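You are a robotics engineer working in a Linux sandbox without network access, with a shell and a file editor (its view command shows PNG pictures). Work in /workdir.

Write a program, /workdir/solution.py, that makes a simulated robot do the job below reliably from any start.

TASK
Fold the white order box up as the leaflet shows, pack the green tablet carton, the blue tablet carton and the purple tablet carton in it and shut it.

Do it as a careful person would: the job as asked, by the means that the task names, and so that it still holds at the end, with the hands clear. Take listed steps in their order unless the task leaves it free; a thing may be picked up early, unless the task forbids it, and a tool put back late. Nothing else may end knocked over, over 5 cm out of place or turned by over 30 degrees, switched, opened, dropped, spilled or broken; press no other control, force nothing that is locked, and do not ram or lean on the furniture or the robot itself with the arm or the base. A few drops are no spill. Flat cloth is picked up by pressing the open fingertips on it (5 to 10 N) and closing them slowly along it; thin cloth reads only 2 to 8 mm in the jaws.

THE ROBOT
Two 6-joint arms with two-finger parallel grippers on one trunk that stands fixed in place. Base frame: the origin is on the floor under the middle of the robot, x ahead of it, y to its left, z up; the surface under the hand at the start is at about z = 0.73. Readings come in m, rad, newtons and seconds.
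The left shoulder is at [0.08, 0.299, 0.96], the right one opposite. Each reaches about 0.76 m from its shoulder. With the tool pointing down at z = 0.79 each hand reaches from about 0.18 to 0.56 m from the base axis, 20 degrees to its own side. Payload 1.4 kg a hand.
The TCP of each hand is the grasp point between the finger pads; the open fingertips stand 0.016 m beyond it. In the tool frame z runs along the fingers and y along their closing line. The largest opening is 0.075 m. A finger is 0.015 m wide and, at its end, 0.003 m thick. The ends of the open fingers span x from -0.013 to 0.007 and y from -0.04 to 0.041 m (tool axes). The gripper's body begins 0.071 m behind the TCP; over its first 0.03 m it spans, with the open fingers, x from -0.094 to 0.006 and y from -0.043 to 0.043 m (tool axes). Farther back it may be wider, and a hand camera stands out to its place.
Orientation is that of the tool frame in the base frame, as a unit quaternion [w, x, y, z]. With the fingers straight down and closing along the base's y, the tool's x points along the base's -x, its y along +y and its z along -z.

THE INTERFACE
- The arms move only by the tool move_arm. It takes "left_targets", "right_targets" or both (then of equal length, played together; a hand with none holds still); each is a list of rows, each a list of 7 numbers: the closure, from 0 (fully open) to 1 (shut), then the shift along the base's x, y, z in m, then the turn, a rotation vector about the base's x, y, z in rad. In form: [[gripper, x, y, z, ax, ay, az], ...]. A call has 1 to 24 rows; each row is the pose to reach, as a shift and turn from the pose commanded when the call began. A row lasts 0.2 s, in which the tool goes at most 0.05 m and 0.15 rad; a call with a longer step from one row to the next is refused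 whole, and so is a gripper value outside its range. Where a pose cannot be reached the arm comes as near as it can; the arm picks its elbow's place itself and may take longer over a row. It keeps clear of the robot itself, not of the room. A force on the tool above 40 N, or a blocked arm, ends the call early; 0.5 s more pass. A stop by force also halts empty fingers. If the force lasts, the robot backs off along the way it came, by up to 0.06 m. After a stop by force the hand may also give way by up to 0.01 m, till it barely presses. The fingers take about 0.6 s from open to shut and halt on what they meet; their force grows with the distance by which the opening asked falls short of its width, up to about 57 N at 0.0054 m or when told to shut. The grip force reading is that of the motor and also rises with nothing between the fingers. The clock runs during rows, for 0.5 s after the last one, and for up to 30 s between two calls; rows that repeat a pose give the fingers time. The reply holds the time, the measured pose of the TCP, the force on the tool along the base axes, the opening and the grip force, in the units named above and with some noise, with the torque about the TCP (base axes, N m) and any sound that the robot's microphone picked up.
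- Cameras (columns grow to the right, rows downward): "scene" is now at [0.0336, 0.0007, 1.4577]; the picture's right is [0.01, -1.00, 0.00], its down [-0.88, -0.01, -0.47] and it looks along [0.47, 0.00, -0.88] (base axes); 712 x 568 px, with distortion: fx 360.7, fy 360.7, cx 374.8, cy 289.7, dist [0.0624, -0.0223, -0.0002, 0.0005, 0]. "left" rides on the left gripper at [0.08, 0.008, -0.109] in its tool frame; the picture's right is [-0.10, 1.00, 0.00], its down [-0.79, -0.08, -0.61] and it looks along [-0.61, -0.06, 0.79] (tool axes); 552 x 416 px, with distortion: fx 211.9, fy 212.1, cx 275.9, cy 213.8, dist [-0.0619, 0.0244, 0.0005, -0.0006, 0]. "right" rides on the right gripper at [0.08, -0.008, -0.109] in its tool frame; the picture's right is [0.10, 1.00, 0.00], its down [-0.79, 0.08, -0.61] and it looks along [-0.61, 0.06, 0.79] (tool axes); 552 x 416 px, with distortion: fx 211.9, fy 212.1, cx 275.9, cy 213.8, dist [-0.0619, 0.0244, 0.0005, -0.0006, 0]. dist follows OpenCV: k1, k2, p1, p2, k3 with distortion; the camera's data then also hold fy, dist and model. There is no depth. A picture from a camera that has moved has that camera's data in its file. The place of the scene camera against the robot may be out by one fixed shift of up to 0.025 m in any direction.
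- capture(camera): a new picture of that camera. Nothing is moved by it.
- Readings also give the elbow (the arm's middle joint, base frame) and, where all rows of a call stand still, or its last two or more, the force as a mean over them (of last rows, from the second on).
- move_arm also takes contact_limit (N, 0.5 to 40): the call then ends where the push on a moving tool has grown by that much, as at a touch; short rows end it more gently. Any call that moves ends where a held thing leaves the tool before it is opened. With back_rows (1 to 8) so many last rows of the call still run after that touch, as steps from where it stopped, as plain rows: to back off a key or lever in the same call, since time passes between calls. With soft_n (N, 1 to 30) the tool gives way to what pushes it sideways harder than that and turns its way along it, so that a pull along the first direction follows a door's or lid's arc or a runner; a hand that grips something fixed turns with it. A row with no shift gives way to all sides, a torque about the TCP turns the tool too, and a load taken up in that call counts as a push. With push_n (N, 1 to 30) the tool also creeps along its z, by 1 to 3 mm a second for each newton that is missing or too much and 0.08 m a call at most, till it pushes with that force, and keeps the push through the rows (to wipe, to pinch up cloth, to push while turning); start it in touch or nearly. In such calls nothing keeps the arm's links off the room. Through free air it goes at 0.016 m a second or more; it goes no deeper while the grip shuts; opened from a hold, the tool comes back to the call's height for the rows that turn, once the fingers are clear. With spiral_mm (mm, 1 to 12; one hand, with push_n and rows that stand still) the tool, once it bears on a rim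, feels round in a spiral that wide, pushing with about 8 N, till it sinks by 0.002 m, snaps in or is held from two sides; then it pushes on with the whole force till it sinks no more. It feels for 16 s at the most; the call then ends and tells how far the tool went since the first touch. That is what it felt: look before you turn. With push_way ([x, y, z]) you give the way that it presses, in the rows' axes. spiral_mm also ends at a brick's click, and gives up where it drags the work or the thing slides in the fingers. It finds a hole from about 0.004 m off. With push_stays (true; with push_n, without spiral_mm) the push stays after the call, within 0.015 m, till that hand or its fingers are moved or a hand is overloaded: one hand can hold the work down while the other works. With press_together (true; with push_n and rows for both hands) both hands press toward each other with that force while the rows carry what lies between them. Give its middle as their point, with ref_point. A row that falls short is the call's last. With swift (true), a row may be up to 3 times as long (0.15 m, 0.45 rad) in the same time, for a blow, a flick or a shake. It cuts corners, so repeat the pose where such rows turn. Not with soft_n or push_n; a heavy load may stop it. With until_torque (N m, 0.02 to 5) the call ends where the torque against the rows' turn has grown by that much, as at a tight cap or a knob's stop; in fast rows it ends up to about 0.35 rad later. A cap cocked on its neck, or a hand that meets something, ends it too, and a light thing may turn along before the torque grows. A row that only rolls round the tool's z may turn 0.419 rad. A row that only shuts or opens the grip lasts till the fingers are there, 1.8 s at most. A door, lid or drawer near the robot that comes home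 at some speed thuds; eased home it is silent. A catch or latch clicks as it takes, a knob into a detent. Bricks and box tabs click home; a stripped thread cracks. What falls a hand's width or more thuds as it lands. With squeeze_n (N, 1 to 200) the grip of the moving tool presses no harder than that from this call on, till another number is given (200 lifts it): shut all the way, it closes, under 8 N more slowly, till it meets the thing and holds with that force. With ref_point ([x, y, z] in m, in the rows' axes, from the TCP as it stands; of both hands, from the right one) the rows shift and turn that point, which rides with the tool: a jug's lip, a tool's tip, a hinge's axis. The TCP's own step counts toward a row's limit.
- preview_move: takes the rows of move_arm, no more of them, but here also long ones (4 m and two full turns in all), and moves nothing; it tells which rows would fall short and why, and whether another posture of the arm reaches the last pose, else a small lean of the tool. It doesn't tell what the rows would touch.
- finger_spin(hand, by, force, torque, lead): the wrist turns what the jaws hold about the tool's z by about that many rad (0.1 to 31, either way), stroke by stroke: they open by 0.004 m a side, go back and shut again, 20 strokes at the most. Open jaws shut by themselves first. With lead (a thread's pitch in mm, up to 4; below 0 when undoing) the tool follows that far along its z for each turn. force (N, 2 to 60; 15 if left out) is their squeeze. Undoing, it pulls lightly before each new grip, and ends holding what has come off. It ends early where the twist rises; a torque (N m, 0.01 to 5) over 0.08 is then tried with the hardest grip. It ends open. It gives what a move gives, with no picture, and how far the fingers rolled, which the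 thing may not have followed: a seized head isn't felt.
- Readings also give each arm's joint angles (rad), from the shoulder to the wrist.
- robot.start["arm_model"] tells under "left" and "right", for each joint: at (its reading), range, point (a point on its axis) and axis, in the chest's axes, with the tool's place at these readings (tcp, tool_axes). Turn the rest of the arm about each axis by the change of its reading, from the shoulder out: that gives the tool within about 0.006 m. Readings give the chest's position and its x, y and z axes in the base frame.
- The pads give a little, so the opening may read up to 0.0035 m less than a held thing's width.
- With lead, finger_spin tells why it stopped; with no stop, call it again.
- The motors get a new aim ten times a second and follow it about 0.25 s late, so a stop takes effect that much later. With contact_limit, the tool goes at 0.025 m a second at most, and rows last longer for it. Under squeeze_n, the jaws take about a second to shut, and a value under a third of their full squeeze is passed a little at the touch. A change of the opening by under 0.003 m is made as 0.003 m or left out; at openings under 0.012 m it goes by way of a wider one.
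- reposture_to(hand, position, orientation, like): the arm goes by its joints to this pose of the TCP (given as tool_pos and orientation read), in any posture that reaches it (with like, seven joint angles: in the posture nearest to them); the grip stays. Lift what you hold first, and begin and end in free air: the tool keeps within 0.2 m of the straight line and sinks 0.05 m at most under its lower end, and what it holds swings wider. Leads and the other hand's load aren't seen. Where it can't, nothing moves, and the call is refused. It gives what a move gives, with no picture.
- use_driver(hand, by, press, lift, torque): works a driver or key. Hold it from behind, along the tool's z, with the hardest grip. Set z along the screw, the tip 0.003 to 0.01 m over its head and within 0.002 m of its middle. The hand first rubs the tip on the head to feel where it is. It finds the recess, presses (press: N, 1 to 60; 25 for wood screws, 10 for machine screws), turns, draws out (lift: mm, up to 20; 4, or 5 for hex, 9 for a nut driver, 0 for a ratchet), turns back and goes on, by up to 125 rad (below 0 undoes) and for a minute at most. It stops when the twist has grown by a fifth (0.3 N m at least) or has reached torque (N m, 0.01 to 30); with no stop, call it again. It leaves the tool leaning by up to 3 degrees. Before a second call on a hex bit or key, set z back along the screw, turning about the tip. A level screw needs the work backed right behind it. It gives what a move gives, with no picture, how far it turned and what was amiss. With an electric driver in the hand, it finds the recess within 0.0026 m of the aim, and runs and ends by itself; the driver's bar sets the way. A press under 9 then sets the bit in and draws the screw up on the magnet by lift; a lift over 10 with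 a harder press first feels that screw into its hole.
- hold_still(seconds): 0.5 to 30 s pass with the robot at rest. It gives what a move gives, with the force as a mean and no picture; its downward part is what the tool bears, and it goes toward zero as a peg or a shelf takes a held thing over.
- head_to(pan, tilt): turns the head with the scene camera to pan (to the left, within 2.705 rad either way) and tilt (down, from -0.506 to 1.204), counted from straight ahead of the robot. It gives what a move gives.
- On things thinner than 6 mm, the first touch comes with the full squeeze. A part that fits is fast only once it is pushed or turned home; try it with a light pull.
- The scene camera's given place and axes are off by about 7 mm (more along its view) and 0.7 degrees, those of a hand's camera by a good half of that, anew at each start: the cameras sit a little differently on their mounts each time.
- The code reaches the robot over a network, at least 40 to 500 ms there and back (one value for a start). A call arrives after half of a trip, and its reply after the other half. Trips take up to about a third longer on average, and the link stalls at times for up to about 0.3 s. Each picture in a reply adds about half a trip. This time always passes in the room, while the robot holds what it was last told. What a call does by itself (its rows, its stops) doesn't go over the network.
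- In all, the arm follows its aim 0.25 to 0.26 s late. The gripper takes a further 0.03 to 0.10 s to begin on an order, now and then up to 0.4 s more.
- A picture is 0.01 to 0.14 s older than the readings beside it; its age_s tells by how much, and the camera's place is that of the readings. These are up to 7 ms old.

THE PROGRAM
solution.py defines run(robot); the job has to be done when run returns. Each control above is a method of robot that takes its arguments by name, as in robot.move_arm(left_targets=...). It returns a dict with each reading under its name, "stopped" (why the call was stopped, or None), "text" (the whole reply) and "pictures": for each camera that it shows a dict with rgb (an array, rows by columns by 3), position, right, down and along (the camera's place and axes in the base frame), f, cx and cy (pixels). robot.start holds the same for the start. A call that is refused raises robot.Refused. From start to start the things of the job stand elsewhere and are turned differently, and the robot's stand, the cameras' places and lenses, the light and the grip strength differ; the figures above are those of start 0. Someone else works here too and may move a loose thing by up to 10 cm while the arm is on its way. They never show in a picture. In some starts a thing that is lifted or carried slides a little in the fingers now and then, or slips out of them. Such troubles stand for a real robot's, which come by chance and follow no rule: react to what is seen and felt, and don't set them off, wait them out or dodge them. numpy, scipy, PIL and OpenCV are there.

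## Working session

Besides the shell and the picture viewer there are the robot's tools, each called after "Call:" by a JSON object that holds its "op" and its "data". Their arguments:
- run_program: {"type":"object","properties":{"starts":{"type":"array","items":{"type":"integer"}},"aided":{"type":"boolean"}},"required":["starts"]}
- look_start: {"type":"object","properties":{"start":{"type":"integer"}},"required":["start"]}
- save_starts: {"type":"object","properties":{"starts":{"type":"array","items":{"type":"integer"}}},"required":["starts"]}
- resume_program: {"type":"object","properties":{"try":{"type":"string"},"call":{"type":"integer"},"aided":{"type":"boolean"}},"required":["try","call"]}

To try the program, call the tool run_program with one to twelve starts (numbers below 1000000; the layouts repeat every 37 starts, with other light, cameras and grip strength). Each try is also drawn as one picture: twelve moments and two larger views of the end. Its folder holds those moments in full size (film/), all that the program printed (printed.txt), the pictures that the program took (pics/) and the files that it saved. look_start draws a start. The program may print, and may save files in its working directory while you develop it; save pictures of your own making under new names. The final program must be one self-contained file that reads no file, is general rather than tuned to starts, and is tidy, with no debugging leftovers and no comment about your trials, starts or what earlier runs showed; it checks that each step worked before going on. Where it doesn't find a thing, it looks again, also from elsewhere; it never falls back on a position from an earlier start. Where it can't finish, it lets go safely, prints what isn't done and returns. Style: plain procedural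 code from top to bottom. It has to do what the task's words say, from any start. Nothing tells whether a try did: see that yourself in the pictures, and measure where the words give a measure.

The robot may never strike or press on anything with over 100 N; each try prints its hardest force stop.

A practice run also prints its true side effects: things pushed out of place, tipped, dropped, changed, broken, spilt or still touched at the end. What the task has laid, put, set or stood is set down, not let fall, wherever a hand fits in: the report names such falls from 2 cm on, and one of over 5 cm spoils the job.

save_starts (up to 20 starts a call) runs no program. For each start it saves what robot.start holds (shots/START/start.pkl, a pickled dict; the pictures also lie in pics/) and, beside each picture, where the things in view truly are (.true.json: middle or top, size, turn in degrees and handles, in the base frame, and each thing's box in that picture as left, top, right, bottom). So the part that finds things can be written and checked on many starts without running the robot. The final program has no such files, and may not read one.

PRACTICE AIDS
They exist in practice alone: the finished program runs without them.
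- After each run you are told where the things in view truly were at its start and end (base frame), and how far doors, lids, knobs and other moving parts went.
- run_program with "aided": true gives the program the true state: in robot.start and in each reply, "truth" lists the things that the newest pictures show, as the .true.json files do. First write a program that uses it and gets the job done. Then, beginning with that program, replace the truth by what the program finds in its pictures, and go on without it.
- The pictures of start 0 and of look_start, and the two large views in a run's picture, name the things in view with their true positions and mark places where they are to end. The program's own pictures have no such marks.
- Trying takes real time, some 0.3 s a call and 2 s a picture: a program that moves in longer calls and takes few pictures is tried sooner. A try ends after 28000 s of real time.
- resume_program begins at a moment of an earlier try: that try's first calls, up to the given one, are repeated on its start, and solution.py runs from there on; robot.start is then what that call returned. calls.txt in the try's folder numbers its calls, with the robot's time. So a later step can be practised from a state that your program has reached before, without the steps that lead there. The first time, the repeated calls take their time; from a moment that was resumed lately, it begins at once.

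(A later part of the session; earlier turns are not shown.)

```bash
cd /workdir && cat c5.py
```

```text
# ---------------------------------------------------------------- folding a flap with one hand

# Card springs back, so each fold is taken further than it is to stay, and some are held there.
# crease, way outward, width (mm), the angle to fold it to, seconds to hold it, the least angle that it has to keep
FLAPS = {
    'right side': ((86.5, 0), (1, 0), 40.7, 150, 8, 72),
    'left side': ((-86.5, 0), (-1, 0), 40.7, 150, 8, 72),
    'wall top': ((0, -101), (0, -1), 41.2, 105, 0, 42),
    'right lid wing': ((82, 159), (1, 0), 33, 180, 0, 89),
    'left lid wing': ((-82, 159), (-1, 0), 33, 180, 0, 89),
    'lid flap': ((0, 200.6), (0, 1), 32.7, 100, 0, 48),
}
PRESS = 17.0


def flap_frame(box, name, facing):
    (x, y), way = FLAPS[name][:2]
    return crease_frame(box, (x + 18 * facing * (name == 'wall top'), y), way, facing)


def over_flap(box, name, facing):
    return straddle(flap_frame(box, name, facing), 10, 62, 0, OPEN)


def flap_outline(hand, name, facing):
    frame = flap_frame(ORIGIN, name, facing)
    return {hand: [over_flap(ORIGIN, name, facing)] + [straddle(frame, -33, 3, tilt, jaws, -1, (-4, -PRESS))
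                                                       for tilt, jaws in ((0, OPEN), (40, 55), (40, 20))]}


def flap_ways(*names):
    return [way(name, fold_flap, (hand, name, facing), flap_outline(hand, name, facing))
            for name in names for hand in HANDS for facing in (1, -1)]


def pinch_flap(hand, name, facing):
    """One stroke: the inner finger holds the card down while the outer one takes the flap's edge up.

    Tells whether the flap came high enough to be folded right over.
    """
    width, final, seconds = FLAPS[name][2:5]
    frame = flap_frame(S.mean[BOX], name, facing)
    start = max(angle(name), 0)
    flat, hold = width * sind(start) < 8, seconds and start > 48
    inner = -min(69 - width * cosd(start), width + 9, 36 if name == 'wall top' else 99)
    level = -2.5 if flat else 0
    come_down(hand, straddle(frame, inner, 11, level, OPEN, -1))
    settle(hand)
    go(hand, straddle(frame, inner, 3, level, OPEN, -1),
       straddle(frame, inner, 3, level, OPEN, -1, (0, -PRESS), 0.1 if flat else -1), step=0.005)
    inner, height = fingertip(hand, frame, -1)
    level = np.degrees(np.arcsin(pose(hand)[1][:, 2] @ frame.out)) - 0.3
    depth, force, path = max(width * sind(start) - 3, 1), (-4.5, -PRESS), []
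    top = np.clip(np.degrees(np.arcsin(np.clip((width * sind(55) - depth) / -inner, 0, 1))), 40 if hold else 28, 40)
    for share in np.clip(np.arange(-2, 14) / 10, 0, 1):
        tilt, reach = level + share * (top - level), -inner - 4 * share * flat
        lead = np.degrees(np.arcsin(min(1, (depth + reach * sind(tilt)) / width)))
        flush = reach * cosd(tilt) + 1.5
        span = flush + width * cosd(lead)
        path.append(straddle(frame, -reach, height, tilt, span, -1, force, -0.5 if flat and not share else -1, min(16, span - flush)))
    go(hand, *path, swing=0.14, squeeze_n=16)
    note('stroke', round(start), round(inner), round(height), name, 'lead', round(lead), round(opening(hand) - span))  #dev
    ready = lead > 50 and not flat
    if ready:
        over = min(final, 158)
        last = (1.5 + 1.5 * cosd(over) - inner * sind(over)) / sind(over - top)
        for jaws, squeeze in ((max(flush, last), 16), (last, 28)):
            go(hand, *[straddle(frame, inner, height, top, w, -1, force)
                       for w in np.linspace(opening(hand), jaws, 2 + int(abs(opening(hand) - jaws) / 4))[1:]], squeeze_n=squeeze)
        note('closed', name, round(opening(hand)), round(jaws))  #dev
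        if final > over:
            last = max(last, 18)
            go(hand, *[straddle(frame, inner, height, np.degrees(np.arcsin(3 / last)), last, -1, (0, -PRESS), 0.2)] * 2)
            wait(2)
            note('flattened', name)  #dev
            go(hand, straddle(frame, inner, height, top, last, -1, (0, -PRESS)))
        if hold:
            wait(seconds)
            note('held', name, round(opening(hand)), round(S.reply[hand + '_grasp_force']))  #dev
    inner = fingertip(hand, frame, -1)[0]
    go(hand, *[straddle(frame, inner, height, top, w, -1, (0, -PRESS)) for w in np.linspace(opening(hand), OPEN, 5)[1:]],
       straddle(frame, inner, height, 10, OPEN, -1, (0, -PRESS)), squeeze_n=200)
    inner = fingertip(hand, frame, -1)[0]
    go(hand, straddle(frame, inner, height, 10, OPEN, -1), straddle(frame, inner, 25, 10, OPEN, -1))
    return ready and (hold or not seconds)


def fold_flap(hand, name, facing):
    approach(hand, over_flap(S.mean[BOX], name, facing), {name: (0, 105)} if name in S.tried else None)
    S.tried.add(name)
    for stroke in range(6):
        try:
            over = pinch_flap(hand, name, facing)
        except Halted:
            over = False
            let_go(hand)
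            loosen(0.012, 5)
        loosen(0.006, 2)
        go(hand, over_flap(S.mean[BOX], name, facing), free=True)
        see_box(hand, {name: (0, 105 if over else min(angle(name) + 75, 105))})
        if over and angle(name) > FLAPS[name][5]:
            return True
        place = S.mean[None, :3]
        if stroke and angle(name) < 8 or ease(flap_outline(hand, name, facing), place) < ENOUGH or from_edge(place) < -0.005:
            break
    return False


# ---------------------------------------------------------------- the ears

def ear_name(end, which):
    return ('right ' if which > 0 else 'left ') + ('back' if end > 0 else 'front') + ' ear'


def ear_pose(box, end, which, fold, z=3, press=0, wide=0, shift=0):
    """One fingertip is the pivot on the flat card while the other is behind the ear (end: 1 back, which: 1 right)."""
    pivot = np.array([which * 35, end * 83])
    behind = 1.5 + 4 * (fold > 60) + wide
    push = np.array([which * (86.5 - 34 * sind(fold) + behind * cosd(fold)), end * (53.3 + 34 * cosd(fold) + behind * sind(fold))])
    span = np.linalg.norm(push - pivot)
    way = about(UP, which * end * np.degrees(np.arcsin(6 / span)))[:2, :2] @ (push - pivot) / span
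    frame = crease_frame(box, pivot, way, -which * end)
    return straddle(frame, shift, z, 5 if fold < 20 else 3, min(np.sqrt(span ** 2 - 36), OPEN), -1, (0, -press))


def ear_ways():
    return [way(ear_name(end, which), fold_ear, (hand, end, which),
                {hand: [ear_pose(ORIGIN, end, which, 0, 55, wide=25)] + [ear_pose(ORIGIN, end, which, fold, 3, 14) for fold in (0, 90, 160)]})
            for end in (1, -1) for which in (1, -1) for hand in HANDS]


def fold_ear(hand, end, which):
    name = ear_name(end, which)
    side = PANELS[name][0]
    approach(hand, ear_pose(S.mean[BOX], end, which, 0, 55, wide=25), {name: (0, 105)} if name in S.tried else None)
    S.tried.add(name)
    S.done.discard('upright ' + side)
    box = S.mean[:3].copy()
    shift = np.clip(38 * cosd(angle(side)) - 34 * sind(angle(name) - 10) - 3, 0, 25)
    come_down(hand, ear_pose(box, end, which, 0, 55, wide=25), *[ear_pose(box, end, which, 0, z, wide=25, shift=shift) for z in (55, 14)])
    go(hand, ear_pose(box, end, which, 0, 11, wide=25), step=0.007, free=True)
    settle(hand, 0.003)
    go(hand, ear_pose(box, end, which, 0, wide=25), ear_pose(box, end, which, 0, 3, 14, wide=25), step=0.005)
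    for fold in (0, 30, 60, 90, 120, 140, 160):
        go(hand, ear_pose(box, end, which, fold - 15, 3, 14), ear_pose(box, end, which, fold, 3, 14), step=0.005, swing=0.06)
    note('swept', name, side)  #dev
    go(hand, *[ear_pose(box, end, which, fold, 3, 14) for fold in (140, 120, 100, 80)], ear_pose(box, end, which, 70),
       ear_pose(box, end, which, 70, 55), ear_pose(box, end, which, 0, 55, wide=25))
    loosen(0.003, 1.5)
    expect(FOLD[side], 68, 6)
    see_box(hand, {name: (0, 105)})
    return angle(name) > 68


def upright_ways():
    """Sweeping the ears leaves the sides leaning outward; a grip on each sets it upright again."""
    return [way('upright ' + name, slide_box, (hand, name, facing), grip_outline(hand, name, facing))
            for name in ('right side', 'left side') for hand in HANDS for facing in (1, -1)]


# ---------------------------------------------------------------- the front, with one hand holding the floor down

FRONT = [FOLD['front wall'], FOLD['wall top'], FOLD['inner wall']]


def hold_path(box, side):
    """The way of the holding hand from the back onto the floor; its camera is at that side (1 right)."""
    frame = crease_frame(box, (15 * side, 0), (0, 1), -side)
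    return [straddle(frame, r, z, -35, 0, force=(0, -push)) for r, z, push in ((45, 60, 0), (27, 14, 0), (25, 4, 0), (25, 4, PRESS))]


def hold_down(hand, path_at):
    """Set the shut fingers down along the path that path_at gives for the box, and leave them pressing."""
    rest(other(hand))
    approach(hand, changed(path_at(S.mean[BOX])[0], jaws=OPEN))
    path = path_at(S.mean[BOX])
    go(hand, path[0], path[0], path[1], free=True)
    go(hand, *path[2:], step=0.005)
    loosen(0.002, 0.7)
    return path


def front_frame(box, side):
    return crease_frame(box, (12 * side, -56.5), (0, -1), side)


def raise_pose(box, side, fold, jaws, back=20, pull=0):
    """The jaws round the standing hem, `back` mm from its foot, with the front wall folded by so much."""
    tilt = -20 + 0.55 * fold
    return straddle(front_frame(box, side), 41 * cosd(fold) - back * sind(tilt), 1.5 + 41 * sind(fold) + back * cosd(tilt),
                    tilt, jaws, force=(-pull * sind(fold), pull * cosd(fold)))


# The outer fingertip pushes the front wall nearly upright (further, and it would push the ears in). The inner
# one then rolls the hem (wall top and inner wall) over the ears, and the jaws pinch it down.
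# outer fingertip (r, z), tilt, jaws, where the force bears, the force (outward, up)
RISE = ((82, 50, -60, OPEN, 0, 0, 0), (80, 17, -60, 50, 0, 0, 0), (45, 16, -60, 50, -1, -2, 0), (26, 17, -60, 50, 0, -3, 0),
        (14, 20, -60, 50, 1, -4, 1), (8, 22, -60, 50, 1, -5, 0), (3.5, 22, -60, 50, 1, -5.5, 0))
ROLL = ((3.5, 22, -49, 46, 0, -4, -2), (3.5, 22, -37, 43, -1, -2.5, -5), (3.5, 18, -33, 40, -1, -2, -9), (3.5, 12, -32, 37, -1, -2, -13))
PINCH = ((3, 13, -32, 30, -1, -2, -12), (3, 14, -30, 23, -1, -2, -7), (3, 17, -20, 17, -1, -2, -3))
LOWER = ((3, 18, 0, 22, 0, -1, -2), (3, 13, 0, 25, 0, -1, -4))
SHUT = ((3, 13, 0, 10, 0, -1, -2), (3, 4, 0, 10, 0, -1, -14))


def tuck_path(box, side, steps, squeeze=0):
    return [straddle(front_frame(box, side), r, z, tilt, jaws, 1, force, bears, squeeze) for r, z, tilt, jaws, bears, *force in steps]


def follow(hand, path, tries=1):
    """Go through the waypoints one by one, each time adding what the soft arm lacked before.

    Each is gone to up to `tries` times while the hand is off it. Gives how far off the last one it stays.
    """
    offset = np.zeros(3)
    for i, w in enumerate(path):
        for _ in range(tries):
            go(hand, changed(w, p=w.p + offset), step=0.012)
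            short = w.p - pose(hand)[0]
            offset = np.clip(offset + 0.45 * short, -0.012, 0.012)
            if np.linalg.norm(short) < 0.0025:
                break
            S.last_q[hand] = read_joints(hand)
        note(i, (short @ about(UP, S.mean[2]) * 1000).round()[1:], front_truth())  #dev
    return np.linalg.norm(short)


def raise_front(hand, side):
    """Crease the front wall by lifting it by its hem."""
    approach(hand, raise_pose(S.mean[BOX], side, 0, OPEN, 70))
    box = S.mean[:3].copy()
    go(hand, raise_pose(box, side, 0, 45, 70), raise_pose(box, side, 0, 45), free=True)
    fold = 30 * (1 < grip(hand, raise_pose(box, side, 0, 0), 40) < 8)
    if fold:
        follow(hand, [raise_pose(box, side, up, 0, pull=4.5) for up in (20, 45, 65)])
    go(hand, raise_pose(box, side, fold, 0), *[raise_pose(box, side, fold, 45)] * 3, raise_pose(box, side, fold, OPEN, 70), squeeze_n=200)
    expect(FOLD['front wall'], fold, 5)


def seat_tabs(hand, box, side):
    """Squeeze the double wall shut, then ease the grip while pushing down, so that the pads drag the tabs home."""
    shut, push = tuck_path(box, side, SHUT, 10)
    go(hand, *tuck_path(box, side, LOWER), step=0.005, squeeze_n=200)
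    go(hand, *[shut] * 3)
    wait(1)
    thickness = opening(hand)
    note('squeezed', round(thickness, 1), round(fingertip(hand, front_frame(box, side), 1)[1]), front_truth())  #dev
    if 6 < thickness < 11:
        for force in (30, 22, 16, 12, 8):
            if S.clicks < 2:
                go(hand, *[push] * 4, squeeze_n=force)
        note('eased', S.clicks, front_truth())  #dev
        go(hand, changed(raised(push, 0), p=pose(hand)[0]))
    return 6 < thickness < 21


def tuck_front(hand, side):
    """Roll the hem over the ears and work the double wall until its two tabs click into their slots."""
    approach(hand, tuck_path(S.mean[BOX], side, RISE)[0], {'front wall': (0, 90)})
    box = S.mean[:3].copy()
    rise, roll = tuck_path(box, side, RISE), tuck_path(box, side, ROLL)
    expect(FRONT, (52, 56, 35), (5, 5, 20))
    go(hand, rise[0], changed(rise[0], jaws=50), rise[1], free=True)
    if follow(hand, rise[1:] + roll, 3) < 0.012:
        go(hand, *tuck_path(box, side, PINCH, 8), step=0.005, squeeze_n=35)
        note('pinched', round(opening(hand)), front_truth())  #dev
        for _ in range(4):
            if not seat_tabs(hand, box, side) or S.clicks > 1:
                break
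    last = raised(S.aim[hand], 0, jaws=max(S.aim[hand].jaws, 40))
    go(hand, last, last, raised(last, 0.05), raised(last, 0.05, jaws=OPEN), squeeze_n=200)


def front_ways():
    return [way('front', fold_front, (holder, side),
                {holder: hold_path(ORIGIN, side)[::3],
                 other(holder): [raise_pose(ORIGIN, side, fold, 45, 70) for fold in (0, 65)] + tuck_path(ORIGIN, side, (RISE + ROLL + LOWER + SHUT)[::2])}, 90 + 90 * side)
            for holder, side in (('right', 1), ('left', -1))]


def fold_front(holder, side):
    worker = other(holder)
    path = hold_down(holder, lambda box: hold_path(box, side))
    try:
        for _ in range(4):
            if S.clicks < 2:
                (raise_front if angle('front wall') < 20 else tuck_front)(worker, side)
    finally:
        if S.clicks > 1:
            S.done.add('front')
            expect(FRONT, (89, 81, 98), 2)
            expect([FOLD[name] for name in ('right side', 'left side', 'right front ear', 'left front ear')], 89, 1)
    go(holder, *path[2::-1], raised(path[0], 0.04))
    loosen(0.003, 1)
    see_box(worker)


# ---------------------------------------------------------------- the lid, with one hand holding the box down

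LID = [FOLD['back wall'], FOLD['lid']]
# the lid's fold and the flap's bend, the push and the pinch, and where the two fingertips are on lid and flap
TUCK = ((147, 78, 3, 4, 50, 21), (149, 100, 4, 6, 52, 21), (154, 115, 5, 7.5, 55, 21), (162, 116, 6, 7.5, 56, 19), (169, 112, 6, 7, 56, 16))


def lid_fold():
    return S.mean[LID].sum()


def weigh_path(box, side):
    """The way of the holding hand over the front wall onto the middle carton."""
    frame = crease_frame(box, (10 * side, -10), (0, -1), side)
    return [straddle(frame, back * sind(40), 20 + back * cosd(40) + up, -40, 0, force=(0, -push))
            for back, up, push in ((70, 12, 0), (2, 8, 0), (0, 0, 0), (0, 0, 13))]


def stop_path(box, side, further=0):
    """The way of the holding hand onto the top of the front wall."""
    frame = crease_frame(box, (22 * side, further - 52), (0, -1), side)
    return [straddle(frame, r, z, -55, 0, force=(0, -push)) for r, z, push in ((30, 75, 0), (1, 60, 0), (0, 46, 0), (0, 46, 16))]


def wing_pose(box, side, fold, jaws, above=0, pull=0):
    """The jaws round a standing wing (1 right), with the back wall folded by so much."""
    frame = crease_frame(box, (side * 81, 56.5 + 104 * cosd(fold) - 21 * sind(fold)), (side, 0), side)
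    w = straddle(frame, 0, 104 * sind(fold) + 21 * cosd(fold) - 10 + above, 0, jaws)
    return waypoint(w.p, w.R, jaws, pull * (cosd(fold) * UP - sind(fold) * frame.along), ORIGIN)


def on_lid(fold, far, off=0):
    """The point `far` mm along the lid's outside and `off` mm from it, in the plane across the back wall's foot.

    `fold` is the angle of lid and back wall together; the wall goes first unless the lid is creased already.
    """
    wall, off = min(np.interp(angle('lid'), (10, 40), (fold, fold / 2)), 90), off + 1.5
    return np.array([41 * cosd(wall) + far * cosd(fold) + off * sind(fold), 1.5 + 41 * sind(wall) + far * sind(fold) - off * cosd(fold)])


def on_flap(fold, bend, far):
    return on_lid(fold, 103, -1.5) + [far * cosd(fold + bend) + 1.5 * sind(fold + bend), far * sind(fold + bend) - 1.5 * cosd(fold + bend)]


def lid_frame(box, side):
    return crease_frame(box, (0, 56.5), (0, 1), -side)


def against(fold, push):
    return -push * sind(fold), push * cosd(fold)


def scoop_pose(box, side, fold, push=0, off=0, far=72):
    """The open jaws round the lid's ridge, the outer fingertip behind the lid."""
    return straddle(lid_frame(box, side), *on_lid(fold, far, off), np.interp(fold, (45, 90, 120), (-58, -45, -42)), 70, 1,
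                    against(fold + np.interp(fold, (60, 100), (0, 25)), push))


def ridge_pose(box, side, fold, bend, push, pinch, far, deep):
    """One fingertip pushes behind the lid's ridge, `far` mm along it, and the other `deep` mm down the flap."""
    rear = on_lid(fold, far)
    line = rear - on_flap(fold, bend, deep)
    return straddle(lid_frame(box, side), *rear, np.degrees(np.arctan2(line[1], line[0])), np.linalg.norm(line), 1,
                    np.add(against(fold, push), against(fold + bend, pinch)), 0)


def press_pose(box, side, fold, push, off=0):
    return straddle(lid_frame(box, side), *on_lid(fold, 50, off), -18, OPEN, 1, against(fold, push))


def lid_ways():
    return [way('lid', None, (holder, side),
                {holder: weigh_path(ORIGIN, side)[::3] + stop_path(ORIGIN, side)[::3],
                 other(holder): [wing_pose(ORIGIN, side, fold, 30, 30) for fold in (0, 40, 72)]
                 + [scoop_pose(ORIGIN, side, 33, 0, 12, 130), scoop_pose(ORIGIN, side, 33), scoop_pose(ORIGIN, side, 100, 3),
                    ridge_pose(ORIGIN, side, 123, 56, 2, 2, 70, 14), ridge_pose(ORIGIN, side, *TUCK[2]),
                    press_pose(ORIGIN, side, 180, 14)]}, 90 + 90 * side)
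            for holder, side in (('left', 1), ('right', -1))]


def lift_lid(hand, side):
    """Crease the back wall by lifting the lid by one wing, so that a finger fits under it."""
    approach(hand, wing_pose(S.mean[BOX], side, 0, OPEN, 50))
    box = S.mean[:3].copy()
    go(hand, wing_pose(box, side, 0, 30, 50), wing_pose(box, side, 0, 30), free=True)
    fold = 40 * (1 < grip(hand, wing_pose(box, side, 0, 0), 20) < 8)
    if fold:
        go(hand, *[wing_pose(box, side, up, 0, pull=2.5) for up in range(12, 73, 12)])
        wait(6)
        go(hand, wing_pose(box, side, 55, 0), wing_pose(box, side, fold, 0))
    go(hand, *[wing_pose(box, side, fold, 30)] * 3, wing_pose(box, side, fold, 30, 50), wing_pose(box, side, fold, OPEN, 50), squeeze_n=200)
    see_box(hand, {'back wall': (0, 70)})


def hold_front_wall(hand, box, side):
    """Set the holding fingertips on the front wall; where they slip off it, try a little more to the other side."""
    further = 0
    for _ in range(3):
        path = stop_path(box, side, further)
        go(hand, path[1], free=True)
        settle(hand)
        go(hand, *path[2:], step=0.005)
        outside, height = fingertip(hand, front_frame(box, side), 0) + [4, 0]
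        note('stop', round(outside), round(height))  #dev
        if height > 30:
            return path
        further += 5 * np.sign(outside)
        slipped = changed(path[2], p=pose(hand)[0])
        go(hand, slipped, raised(slipped, 0.065 - height / 1000))
    raise Halted


def steer_flap(hand, box, side):
    """Bend the flap in while the lid comes down; tells whether it went down inside the front wall."""
    go(hand, ridge_pose(box, side, 135, 56, 2, 1.5, 70, 16))
    for more in (0, 3, 6):
        go(hand, ridge_pose(box, side, 146 - more, 56, 2, 1, 50, 20))
        note('ready', lid_truth())  #dev
        for fold, bend, push, pinch, far, deep in TUCK:
            go(hand, ridge_pose(box, side, fold - more * (fold < 160), bend + 2 * more, push, pinch + more / 4, far, deep), step=0.008)
            if fold == 154: note('bent', lid_truth())  #dev
        note('steered', round(1000 * np.linalg.norm(pose(hand)[0] - S.aim[hand].p)), lid_truth())  #dev
        if np.linalg.norm(pose(hand)[0] - S.aim[hand].p) < 0.008:
            go(hand, ridge_pose(box, side, 171, 90, 9, 0, 50, 8), press_pose(box, side, 174, 10))
            note('down', round(fingertip(hand, lid_frame(box, side), 1)[1]))  #dev
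            if fingertip(hand, lid_frame(box, side), 1)[1] < 53:
                return True
    return False


def tuck_lid(holder, side):
    """Swing the lid over, steer its flap into the box and press it home."""
    worker = other(holder)
    weigh = hold_down(holder, lambda box: weigh_path(box, side))
    S.tried.add('lid')
    for _ in range(2):
        if lid_fold() < 22:
            lift_lid(worker, side)
    box, fold = S.mean[:3].copy(), lid_fold()
    if fold < 22:
        raise Halted
    S.sprung = np.maximum(S.sprung, (45, 15))
    travel(worker, scoop_pose(box, side, fold, 0, 12, 130))
    go(worker, scoop_pose(box, side, fold, 0, 10), free=True)
    go(worker, *[scoop_pose(box, side, up, 2 if up < 110 else 3) for up in range(50, 121, 10) if up > fold],
       *[ridge_pose(box, side, up, 56, 2, 2, 70, 14) for up in (122, 123)])
    note('over', lid_truth())  #dev

    # With the ridge between the worker's fingers the box stays put while the holder moves to the front wall.
    go(holder, weigh[2])
    go(holder, raised(weigh[0], -0.007), stop_path(box, side)[0], free=True)
    stop = hold_front_wall(holder, box, side)
    S.sprung = np.maximum(S.sprung, (50, 35))
    if steer_flap(worker, box, side):
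        S.sprung = np.maximum(S.sprung, (53, 55))
        go(holder, stop[2], stop[0])
        go(worker, press_pose(box, side, 180, 14))
        wait(8)
        note('pressed', lid_truth())  #dev
        go(worker, press_pose(box, side, 180, 0), press_pose(box, side, 180, 0, 70))
    else:
        expect(LID, S.sprung, 8)
        go(worker, ridge_pose(box, side, 135, 56, 2, 0, 70, 16), scoop_pose(box, side, 115, 2),
           *[scoop_pose(box, side, lid_fold(), 0, 15, far) for far in (72, 130)])
        go(holder, stop[2], stop[0])


def cartons_show(view):
    """Whether the blue or the purple band shows where the box is."""
    points = ground_grid(S.mean, 0.18, 0.003) + (CARD + CARTON_TOP) * UP
    colour = sample(np.log(view.rgb), project(view, points))
    colour -= colour.mean(-1, keepdims=True)
    colour -= np.median(colour[45:76, 45:76], (0, 1))
    free = visible(view, points) & (look_up(S.room, points) > 0.02) & (look_up(S.footing, points) > 0)
    hues = np.array([BANDS[name] - np.mean(BANDS[name]) for name in ('blue', 'purple')])
    like = np.linalg.norm(colour[..., None, :] - hues, axis=-1) < 0.5 * np.linalg.norm(hues, axis=1)
    S.quality = ndimage.binary_opening(like.any(-1) & free, np.ones((2, 2))).sum()  #dev
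    return ndimage.binary_opening(like.any(-1) & free, np.ones((2, 2))).sum() > 20


def shut_box():
    """Tuck the lid in, take the hands off and tell whether it stays shut: if it springs open, the cartons show."""
    if 'lid' not in S.tried:
        tuck_lid(*bring(lid_ways()).arguments)
    expect(LID, S.sprung, 10)
    loosen(0.01, 3)
    rest(*HANDS)
    view = picture('scene')
    is_open = cartons_show(view)
    note('bands', S.quality)  #dev
    expect(LID + [FOLD['lid flap']], (*S.sprung, 56) if is_open else (87, 95, 83), 10 if is_open else 3)
    view = look(view, {'back wall': (0, 70)} if is_open else None) or find_box()
    if is_open:
        S.tried.discard('lid')
    return not is_open and not cartons_show(view)
```

```bash
cd /workdir && cat c2.py
```

```text
# ---------------------------------------------------------------- the box's shape

def mirrored(outline):
    return [(-x, y) for x, y in outline[::-1]]


def symmetric(half):
    return half + mirrored(half)


CARD = 0.003
SIDE = [(86.5, -53.3), (127.2, -53.3), (127.2, 53.3), (86.5, 53.3)]
FRONT_EAR = [(88.7, -53.3), (88.7, -105.5), (115, -105.5), (125, -86), (125, -53.3)]
BACK_EAR = [(125.2, 53.3), (125.2, 79), (115, 99.3), (88.9, 99.3), (88.9, 53.3)]
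WING = [(82, 101), (88, 102.7), (94, 106.3), (101, 113.7), (108.5, 125), (115, 139), (115, 179.3), (82, 192.3)]
SLOT = [(29.4, -52), (29.4, -48), (65, -48), (65, -52)]
SLOTS = [SLOT, mirrored(SLOT)]
# Each panel on the flat blank (mm; x to the box's right, y toward the lid):
# what it hangs on, a point of its crease, the way from the crease into it, and its outline.
PANELS = {
    'floor': (None, (0, 0), (0, 1), symmetric([(86.5, -56.5), (86.5, 56.5)])),
    'right side': ('floor', (86.5, 0), (1, 0), SIDE),
    'left side': ('floor', (-86.5, 0), (-1, 0), mirrored(SIDE)),
    'right front ear': ('right side', (107, -53.3), (0, -1), FRONT_EAR),
    'left front ear': ('left side', (-107, -53.3), (0, -1), mirrored(FRONT_EAR)),
    'right back ear': ('right side', (107, 53.3), (0, 1), BACK_EAR),
    'left back ear': ('left side', (-107, 53.3), (0, 1), mirrored(BACK_EAR)),
    'front wall': ('floor', (0, -56.5), (0, -1), symmetric([(86.5, -97.6), (86.5, -56.5)])),
    'wall top': ('front wall', (0, -97.6), (0, -1), symmetric([(83.3, -104.4), (83.3, -97.6)])),
    'inner wall': ('wall top', (0, -104.4), (0, -1), symmetric(
        [(29.5, -142.2), (31, -145.3), (63.5, -145.3), (65, -142.2), (80.5, -142.2), (83.2, -104.4)])),
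    'back wall': ('floor', (0, 56.5), (0, 1), symmetric([(86.5, 56.5), (86.5, 96.5), (82, 97.6)])),
    'lid': ('back wall', (0, 97.6), (0, 1), symmetric([(82, 97.6), (82, 199), (76.5, 200.6)])),
    'right lid wing': ('lid', (82, 159), (1, 0), WING),
    'left lid wing': ('lid', (-82, 159), (-1, 0), mirrored(WING)),
    'lid flap': ('lid', (0, 200.6), (0, 1), symmetric([(76.5, 200.6), (65.5, 233.3)])),
}
NAMES = list(PANELS)

# One Kalman filter holds the box (x, y, turn and the 14 fold angles), the error of the scene camera
# and, for each arm, the lasting and the momentary errors of its joints.
BOX, SCENE = slice(0, 17), slice(17, 23)
ARM = {'left': slice(23, 35), 'right': slice(35, 47)}
FOLD = {name: 2 + i for i, name in enumerate(NAMES) if i}


def angle(name):
    return S.mean[FOLD[name]]


def expect(index, value, spread):
    """Replace what the filter holds at index by a new guess."""
    index = np.arange(len(S.mean))[index].reshape(-1)
    S.mean[index] = value
    S.cov[index, :] = S.cov[:, index] = 0
    S.cov[index, index] = np.square(spread)


def loosen(shift, degrees):
    """The box may have slid by about so much."""
    S.cov[:3, :3] += np.diag([shift, shift, degrees]) ** 2


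def apart(first, second):
    """How far two places (x, y, turn) differ, a turn counting as its way at 0.1 m."""
    return np.hypot(np.linalg.norm(first[:2] - second[:2]), 0.1 * np.radians(wrap(first[2] - second[2])))


def on_box(box, x, y, z):
    """The point that lies x, y mm from the middle of the box's floor and z mm over the table."""
    return np.array([box[0], box[1], TABLE]) + about(UP, box[2]) @ np.array([x, y, z]) / 1000


def panel_frames(box):
    """For each panel, the turn and the shift that take the flat blank to where it is."""
    R, t = [about(UP, box[2])], [np.array([box[0], box[1], TABLE + CARD / 2])]
    for fold, (parent, crease, (x, y), _) in zip(box[3:], list(PANELS.values())[1:]):
        j, crease = NAMES.index(parent), np.array([*crease, 0]) / 1000
        K = np.array([[0, 0, -x], [0, 0, -y], [x, y, 0]])
        F = np.eye(3) + sind(fold) * K + (1 - cosd(fold)) * K @ K
        R.append(R[j] @ F)
        t.append(t[j] + R[j] @ (crease - F @ crease))
    return np.array(R), np.array(t)


def panel_corners(box):
    return [np.c_[np.array(panel[3]) / 1000, np.zeros(len(panel[3]))] @ R.T + t
            for panel, R, t in zip(PANELS.values(), *panel_frames(box))]


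def cut_edge_points():
    """Points along all cut edges of the blank: panel number, x, y and the outward direction."""
    points = []
    for k, panel in enumerate(PANELS.values()):
        others = [np.float32(PANELS[name][3]) for name in NAMES if name != NAMES[k]]
        for outline in [panel[3]] + (SLOTS if k == 0 else []):
            for a, b in zip(np.array(outline, float), np.roll(outline, -1, 0)):
                length = np.linalg.norm(b - a)
                out = (b - a)[::-1] * [1, -1] / length
                count = int(length / 4 + 0.5)
                for p in a + np.outer((np.arange(count) + 0.5) / count, b - a):
                    if all(cv2.pointPolygonTest(o, tuple(p + 0.7 * out), False) <= 0 for o in others):
                        points.append((k, *p / 1000, *out))
    return np.array(points)


EDGE = cut_edge_points()
OWNER = EDGE[:, 0].astype(int)


def inside(outline, p):
    a = np.array(outline) / 1000
    b = np.roll(a, -1, 0)
    x, y = p[:, :1], p[:, 1:2]
    crossing = a[:, 0] + (y - a[:, 1]) * (b[:, 0] - a[:, 0]) / (b[:, 1] - a[:, 1] + 1e-12)
    return (((a[:, 1] > y) != (b[:, 1] > y)) & (x < crossing)).sum(1) % 2 == 1


def ray_hits(eye, points, R, t):
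    """For each panel, where the rays from the eye to the points meet it: 1 at the point, inf if missed."""
    hits = np.full((len(R), len(points)), np.inf)
    for k, panel in enumerate(PANELS.values()):
        start, way = (eye - t[k]) @ R[k], (points - eye) @ R[k]
        share = (np.sign(start[2]) * CARD / 2 - start[2]) / (way[:, 2] + 1e-12)
        p = start + share[:, None] * way
        met = (share > 0) & inside(panel[3], p)
        if k == 0:
            met &= ~inside(SLOTS[0], p) & ~inside(SLOTS[1], p)
        hits[k, met] = share[met]
    return hits


# ---------------------------------------------------------------- pictures

def project(view, points):
    d = (points - view.at) @ view.R
    x, y = np.moveaxis(d[..., :2] / np.maximum(d[..., 2:], 1e-3), -1, 0)
    k1, k2, p1, p2, k3 = view.dist
    r = np.minimum(x * x + y * y, 3)
    s = 1 + r * (k1 + r * (k2 + r * k3))
    uv = np.stack([x * s + 2 * p1 * x * y + p2 * (r + 2 * x * x), y * s + p1 * (r + 2 * y * y) + 2 * p2 * x * y], -1)
    return uv * view.focal + view.middle


def sample(image, uv):
    flat = np.clip(uv.reshape(-1, uv.shape[-2], 2), -9999, 9999).astype(np.float32)
    return cv2.remap(image, flat[..., 0], flat[..., 1], cv2.INTER_LINEAR).reshape(uv.shape[:-1] + image.shape[2:])


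def nudged(view, nudge):
    R = turn(nudge[3:])
    return changed(view, at=view.pivot + nudge[:3] + R @ (view.at - view.pivot), R=R @ view.R, pivot=view.pivot + nudge[:3])


def develop(picture):
    """A picture as brightness, warmth of colour and a mask of what the dark robot doesn't hide."""
    u, _, v = np.linalg.svd(np.array([picture['right'], picture['down'], picture['along']], float).T)
    rgb = cv2.GaussianBlur(picture['rgb'].astype(np.float32), (0, 0), 0.7) + 6
    light = np.log(rgb.mean(2))
    dark = cv2.morphologyEx(np.uint8(light < np.percentile(light, 90) - 0.95), cv2.MORPH_OPEN, np.ones((5, 5)))
    at = np.array(picture['position'], float)
    return SimpleNamespace(at=at, pivot=at, R=u @ v, dist=picture['dist'], focal=np.array([picture['f'], picture['fy']]),
                           middle=np.array([picture['cx'], picture['cy']]), rgb=rgb, light=light,
                           warm=np.log(rgb[..., 0] / rgb[..., 2]), seen=1 - np.float32(cv2.dilate(dark, np.ones((7, 7)))))


# The outline of a fingertip as its hand's camera sees it: a point (mm; y from the pad outward)
# and a direction out of the finger, in tool axes.
FINGERTIP = np.array([(x, 0.3, z, 0, -1, 0) for x, z in ((4, 16), (1, 16), (-2, 16), (-4.5, 16), (-7.5, 14), (-10, 11.5))]
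                     + [(7, y, z, 0, 1, 0.3) for y, z in ((2.8, 13), (3.4, 10), (4.1, 6), (4.8, 2), (5.6, -3), (6.6, -8))]
                     + [(6.6, 1.7, 15.4, 0.8, 0, 0.6)] * 3) / 1000
MOUNT_SHIFTS = np.stack(np.meshgrid(*[np.arange(-9, 9.1, 0.6) / 1000] * 3), -1).reshape(-1, 3)


def mount_shift(hand, view, p, R):
    """Where the camera truly sits on the hand (read at p, R), from where its pictures show the open fingertips."""
    if opening(hand) > OPEN - 0.5 and S.mount_looks[hand] < 8:
        tips = np.vstack([(FINGERTIP + [0, OPEN / 2000, 0, 0, 0, 0]) * [1, s, 1, 1, s, 1] for s in (1, -1)])
        outside, within = (sample(view.light, project(view, (tips[:, :3] + s * tips[:, 3:] - MOUNT_SHIFTS[:, None]) @ R.T + p))
                           for s in (0.9, -0.9))
        S.mount_score[hand] += np.clip(outside - within, -1, 1).sum(1)
        S.mount_looks[hand] += 1
    score = S.mount_score[hand] / max(S.mount_looks[hand], 1) - dot(MOUNT_SHIFTS, MOUNT_SHIFTS) / 0.015 ** 2
    weight = np.exp((score - score.max()) * 2)
    return weight @ MOUNT_SHIFTS / weight.sum()


def picture(camera):
    """A new picture, placed as well as is known, and how the filter's state moves that camera."""
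    wait()
    view = develop(S.robot.capture(camera=camera)['pictures'][camera])
    link = np.zeros((23, len(S.mean)))
    link[:17, BOX] = np.eye(17)
    if camera == 'scene':
        link[17:, SCENE] = np.eye(6)
        return changed(nudged(view, S.mean[SCENE]), link=link, camera=camera)
    p, R = read_pose(camera)
    mount_at, mount_R = S.mount.setdefault(camera, ((view.at - p) @ R, R.T @ view.R))
    R = view.R @ mount_R.T
    p = view.at - R @ mount_at
    mount_at = mount_at + mount_shift(camera, view, p, R)
    expect(slice(ARM[camera].start + 6, ARM[camera].stop), 0, np.radians([0.15, 0.15, 0.2, 0.35, 0.35, 0.3]))
    p, R, J = pose_for(camera, joints_for(camera, p, R) + joint_error(camera))
    link[17:, ARM[camera]] = np.hstack([J, J])
    return changed(view, at=p + R @ mount_at, pivot=p, R=R @ mount_R, link=link, camera=camera)


def visible(view, points):
    d = (points - view.at) @ view.R
    return (np.hypot(d[..., 0], d[..., 1]) < 1.7 * d[..., 2]) & (sample(view.seen, project(view, points)) > 0.99)


def ground_grid(centre, reach, step):
    x, y = np.meshgrid(*[c + np.arange(-round(reach / step), round(reach / step) + 1) * step for c in centre[:2]], indexing='ij')
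    return np.stack([x, y, np.full_like(x, TABLE)], -1)


def add_whiteness(view, box):
    """Rate each pixel from 0 (as warm as the table, or dark) to 1 (as neutral as the card)."""
    ground = ground_grid(box, 0.26, 0.008).reshape(-1, 3)
    ground = ground[visible(view, ground) & (np.hypot(*(ground[:, :2] - box[:2]).T) < 0.26)]
    if len(ground) < 50:
        view.white = 0 * view.light
        return
    warm, light = (sample(image, project(view, ground)) for image in (view.warm, view.light))
    bright = light > np.percentile(light, 90) - 0.5
    table = np.percentile(warm[bright], 93)
    for _ in range(3):
        table = np.median(warm[bright & (warm > table - 0.09)])
    card = bright & (warm < table - 0.13) & (warm > table - 0.42)
    card = np.median(warm[card]) if card.sum() > 20 else table - 0.25
    lit = np.clip((view.light - np.percentile(light, 80) + 1.1) / 0.5, 0, 1)
    view.white = np.float32(np.clip((table - view.warm) / (table - card), 0, 1) * lit)
    view.levels = table, card


def edge_places(box, face):
    R, t = panel_frames(box)
    return np.einsum('nij,nj->ni', R[OWNER], np.c_[EDGE[:, 1:3], face * CARD / 2]) + t[OWNER]


def contour(view, box):
    """The cut edges as the view would show them: pixel, direction across and how much each counts."""
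    R, t = panel_frames(box)
    face = np.sign(dot(view.at - t, R[:, :, 2]))[OWNER]
    points = edge_places(box, face)
    normal = R[OWNER, :, 2]
    out = np.einsum('nij,nj->ni', R[OWNER, :, :2], EDGE[:, 3:])
    uv = project(view, points)
    along = project(view, points + 0.001 * np.cross(normal, out)) - uv
    size = np.linalg.norm(along, axis=1)
    across = along[:, ::-1] * [1, -1] / (size[:, None] + 1e-9)
    spread = dot(project(view, points + 0.001 * out) - uv, across)
    across *= np.sign(spread)[:, None]
    beside = points + out * (0.0015 / np.maximum(abs(spread), 0.3))[:, None]
    hits = ray_hits(view.at, np.vstack([points, beside]), R, t)
    hits[np.tile(OWNER, 2), np.arange(2 * len(points))] = np.inf
    before, behind = hits.min(0).reshape(2, -1)
    cut_shows = dot(project(view, points - (face * CARD)[:, None] * normal) - uv, across) > 0.8
    weight = ((before > 0.985) & visible(view, points)) * np.minimum(size * 4, 3) / 3
    return SimpleNamespace(uv=uv, across=across, face=face, weight=weight, plain=np.isinf(behind) | cut_shows)


def edge_strength(view, edges, reach, span):
    """How much the picture looks like each edge at each offset across it."""
    offsets = np.arange(-reach - span, reach + span + 0.01, 0.5)
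    lines = edges.uv[:, None] + offsets[:, None] * edges.across[:, None]
    m = int(2 * span)
    kernel = np.r_[np.ones(m), 0, -np.ones(m)][None] / m
    white, light = (cv2.filter2D(sample(image, lines), -1, kernel)[:, m:-m] for image in (view.white, view.light))
    clear = cv2.erode(np.float32(sample(view.seen, lines) > 0.99), np.ones((1, 2 * m + 1)))[:, m:-m]
    shade = np.where(edges.plain, 0.5, 1)[:, None] * np.minimum(abs(light) * 4, 0.6)
    return offsets[m:-m], np.maximum(white, shade) * clear


def agreement(view, box, reach=1):
    """For each edge point, its weight and how well the picture bears it out."""
    edges = contour(view, box)
    return edges.weight, np.minimum(edge_strength(view, edges, reach, 1.5)[1].max(1), 0.5) * 2


def fit(view, guess, prior, reaches):
    """Pull the box and the camera (17 + 6 numbers) from the guess onto the edges in the picture."""
    start = np.r_[S.mean[BOX], np.zeros(6)]
    state = np.r_[guess, np.zeros(23 - len(guess))]
    probes = np.r_[1e-4, 1e-4, np.full(15, 0.05), np.full(3, 1e-4), np.full(3, 5e-4)]
    for reach in reaches:
        edges = contour(nudged(view, state[17:]), state[BOX])
        offsets, strength = edge_strength(view, edges, reach, max(1.5, reach // 5))
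        J = np.stack([dot(project(nudged(view, s[17:]), edge_places(s[BOX], edges.face)) - edges.uv, edges.across)
                      for s in state + np.diag(probes)], 1) / probes
        change = np.zeros(23)
        for width in np.maximum(reach * np.array([0.7, 0.5, 0.35, 0.25]), 0.8):
            vote = np.maximum(strength - 0.12, 0) ** 2 * np.exp(-0.5 * ((offsets - (J @ change)[:, None]) / width) ** 2)
            total = vote.sum(1)
            weighted = J.T * edges.weight * total / (total + 0.15) / (width ** 2 + 1) / 3
            information = weighted @ J
            pull = np.linalg.solve(np.eye(23) + information @ prior,
                                   weighted @ (vote @ offsets / (total + 1e-9) + J @ (state - start)))
            change = start + prior @ pull - state
        state = state + change
    weight, match = agreement(nudged(view, state[17:]), state[BOX])
    return SimpleNamespace(state=state, pull=pull, information=information, quality=weight @ match / (weight.sum() + 10),
                           score=weight @ (match - 0.4))


def search(view, reach, turns):
    """The poses near the expected one at which the box's outline covers the white on the table, the best first."""
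    step, box = 0.004, S.mean[BOX]
    ground = ground_grid(box, reach + 0.28, step)
    footing = look_up(S.footing, ground)
    white = np.float32((2 * sample(view.white, project(view, ground)) - 1) * visible(view, ground))
    white[(footing < 0) & (white > 0)] = 0
    found = []
    for degrees in turns:
        turned = box + degrees * np.eye(17)[2]
        shape = np.zeros((141, 141), np.uint8)
        for corners in panel_corners(turned):
            shadow = view.at + (corners - view.at) * (view.at[2] - TABLE) / np.maximum(view.at[2] - corners[:, 2:], 0.02)
            cv2.fillPoly(shape, [np.int32(((shadow[:, 1::-1] - box[1::-1]) / step + 70) * 16)], 1, shift=4)
        rim = np.ones((7, 7))
        pattern = 2.0 * shape - cv2.dilate(shape, rim) - 0.7 * cv2.erode(shape, rim)
        scores = cv2.matchTemplate(white, np.float32(pattern), cv2.TM_CCORR)
        shift = np.array(np.unravel_index(scores.argmax(), scores.shape)) - (len(scores) - 1) / 2
        found.append((scores.max(), turned + np.r_[shift * step, np.zeros(15)]))
    poses = []
    for _, guess in sorted(found, key=lambda each: -each[0]):
        if all(apart(guess, each) > 0.02 for each in poses):
            poses.append(guess)
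    return poses


def scan(view, box, index, values):
    """The box with one fold set to the value that the picture bears out best."""
    boxes = np.tile(box, (len(values), 1))
    boxes[:, index] = values
    return boxes[np.argmax([weight @ (match - 0.4) for weight, match in (agreement(view, each, 2) for each in boxes)])]


def believe(view, result):
    """Take a fit into the filter; gives the view with its camera put right."""
    spread = S.cov @ view.link.T
    S.mean = S.mean + spread @ result.pull
    S.cov = S.cov - spread @ np.linalg.solve(np.eye(23) + result.information @ view.link @ spread, result.information) @ spread.T
    S.cov = (S.cov + S.cov.T) / 2
    if view.camera != 'scene':
        p, R = pose(view.camera)
        S.aim[view.camera] = changed(S.aim[view.camera], p=p, R=R)
    return nudged(view, result.state[17:])


def refit(view, guess, prior, unsure):
    """Fit the box from a guess, trying each fold in `unsure` all through its range."""
    result = fit(view, guess, prior, (12, 8, 4, 3, 2))
    for name, (low, high) in unsure.items():
        box = scan(nudged(view, result.state[17:]), result.state[BOX], FOLD[name], np.arange(low, high + 1, 3))
        result = fit(view, np.r_[box, result.state[17:]], prior, (6, 4, 3, 2))
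    return result


def look(view, unsure=None, reach=0.12, turns=range(-40, 41, 4)):
    """Update the box from a picture; `unsure` names folds with the range in which each may lie.

    Gives the view, or None if the box isn't seen within the reach and the turns of where it was expected.
    """
    unsure = unsure or {}
    loosen(0.0005, 0.2)
    S.cov[3:17, 3:17] += np.diag(S.mean[3:17] > 3) * 0.7 ** 2
    for name in unsure:
        expect(FOLD[name], angle(name), 30)
    add_whiteness(view, S.mean[BOX])
    prior = view.link @ S.cov @ view.link.T
    result = max((refit(view, guess, prior, unsure) for guess in (S.mean[BOX], search(view, 0.03, range(-12, 13, 3))[0])),
                 key=lambda each: each.score)
    wide, doubtful = np.diag(np.r_[0.1, 0.1, 30, np.zeros(20)]) ** 2, result.quality < 0.6
    others = [refit(view, guess, prior + wide, unsure) for guess in search(view, reach, turns)[:4 if doubtful else 1]
              if doubtful or apart(guess, result.state) > 0.015]
    moved = max(others or [result], key=lambda each: each.score)
    if moved.quality > 0.54 and moved.score > 1.15 * max(result.score, 0) + 5:
        loosen(0.1, 30)
        result = moved
    S.quality = result.quality  #dev
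    return believe(view, result) if result.quality > 0.5 else None
```

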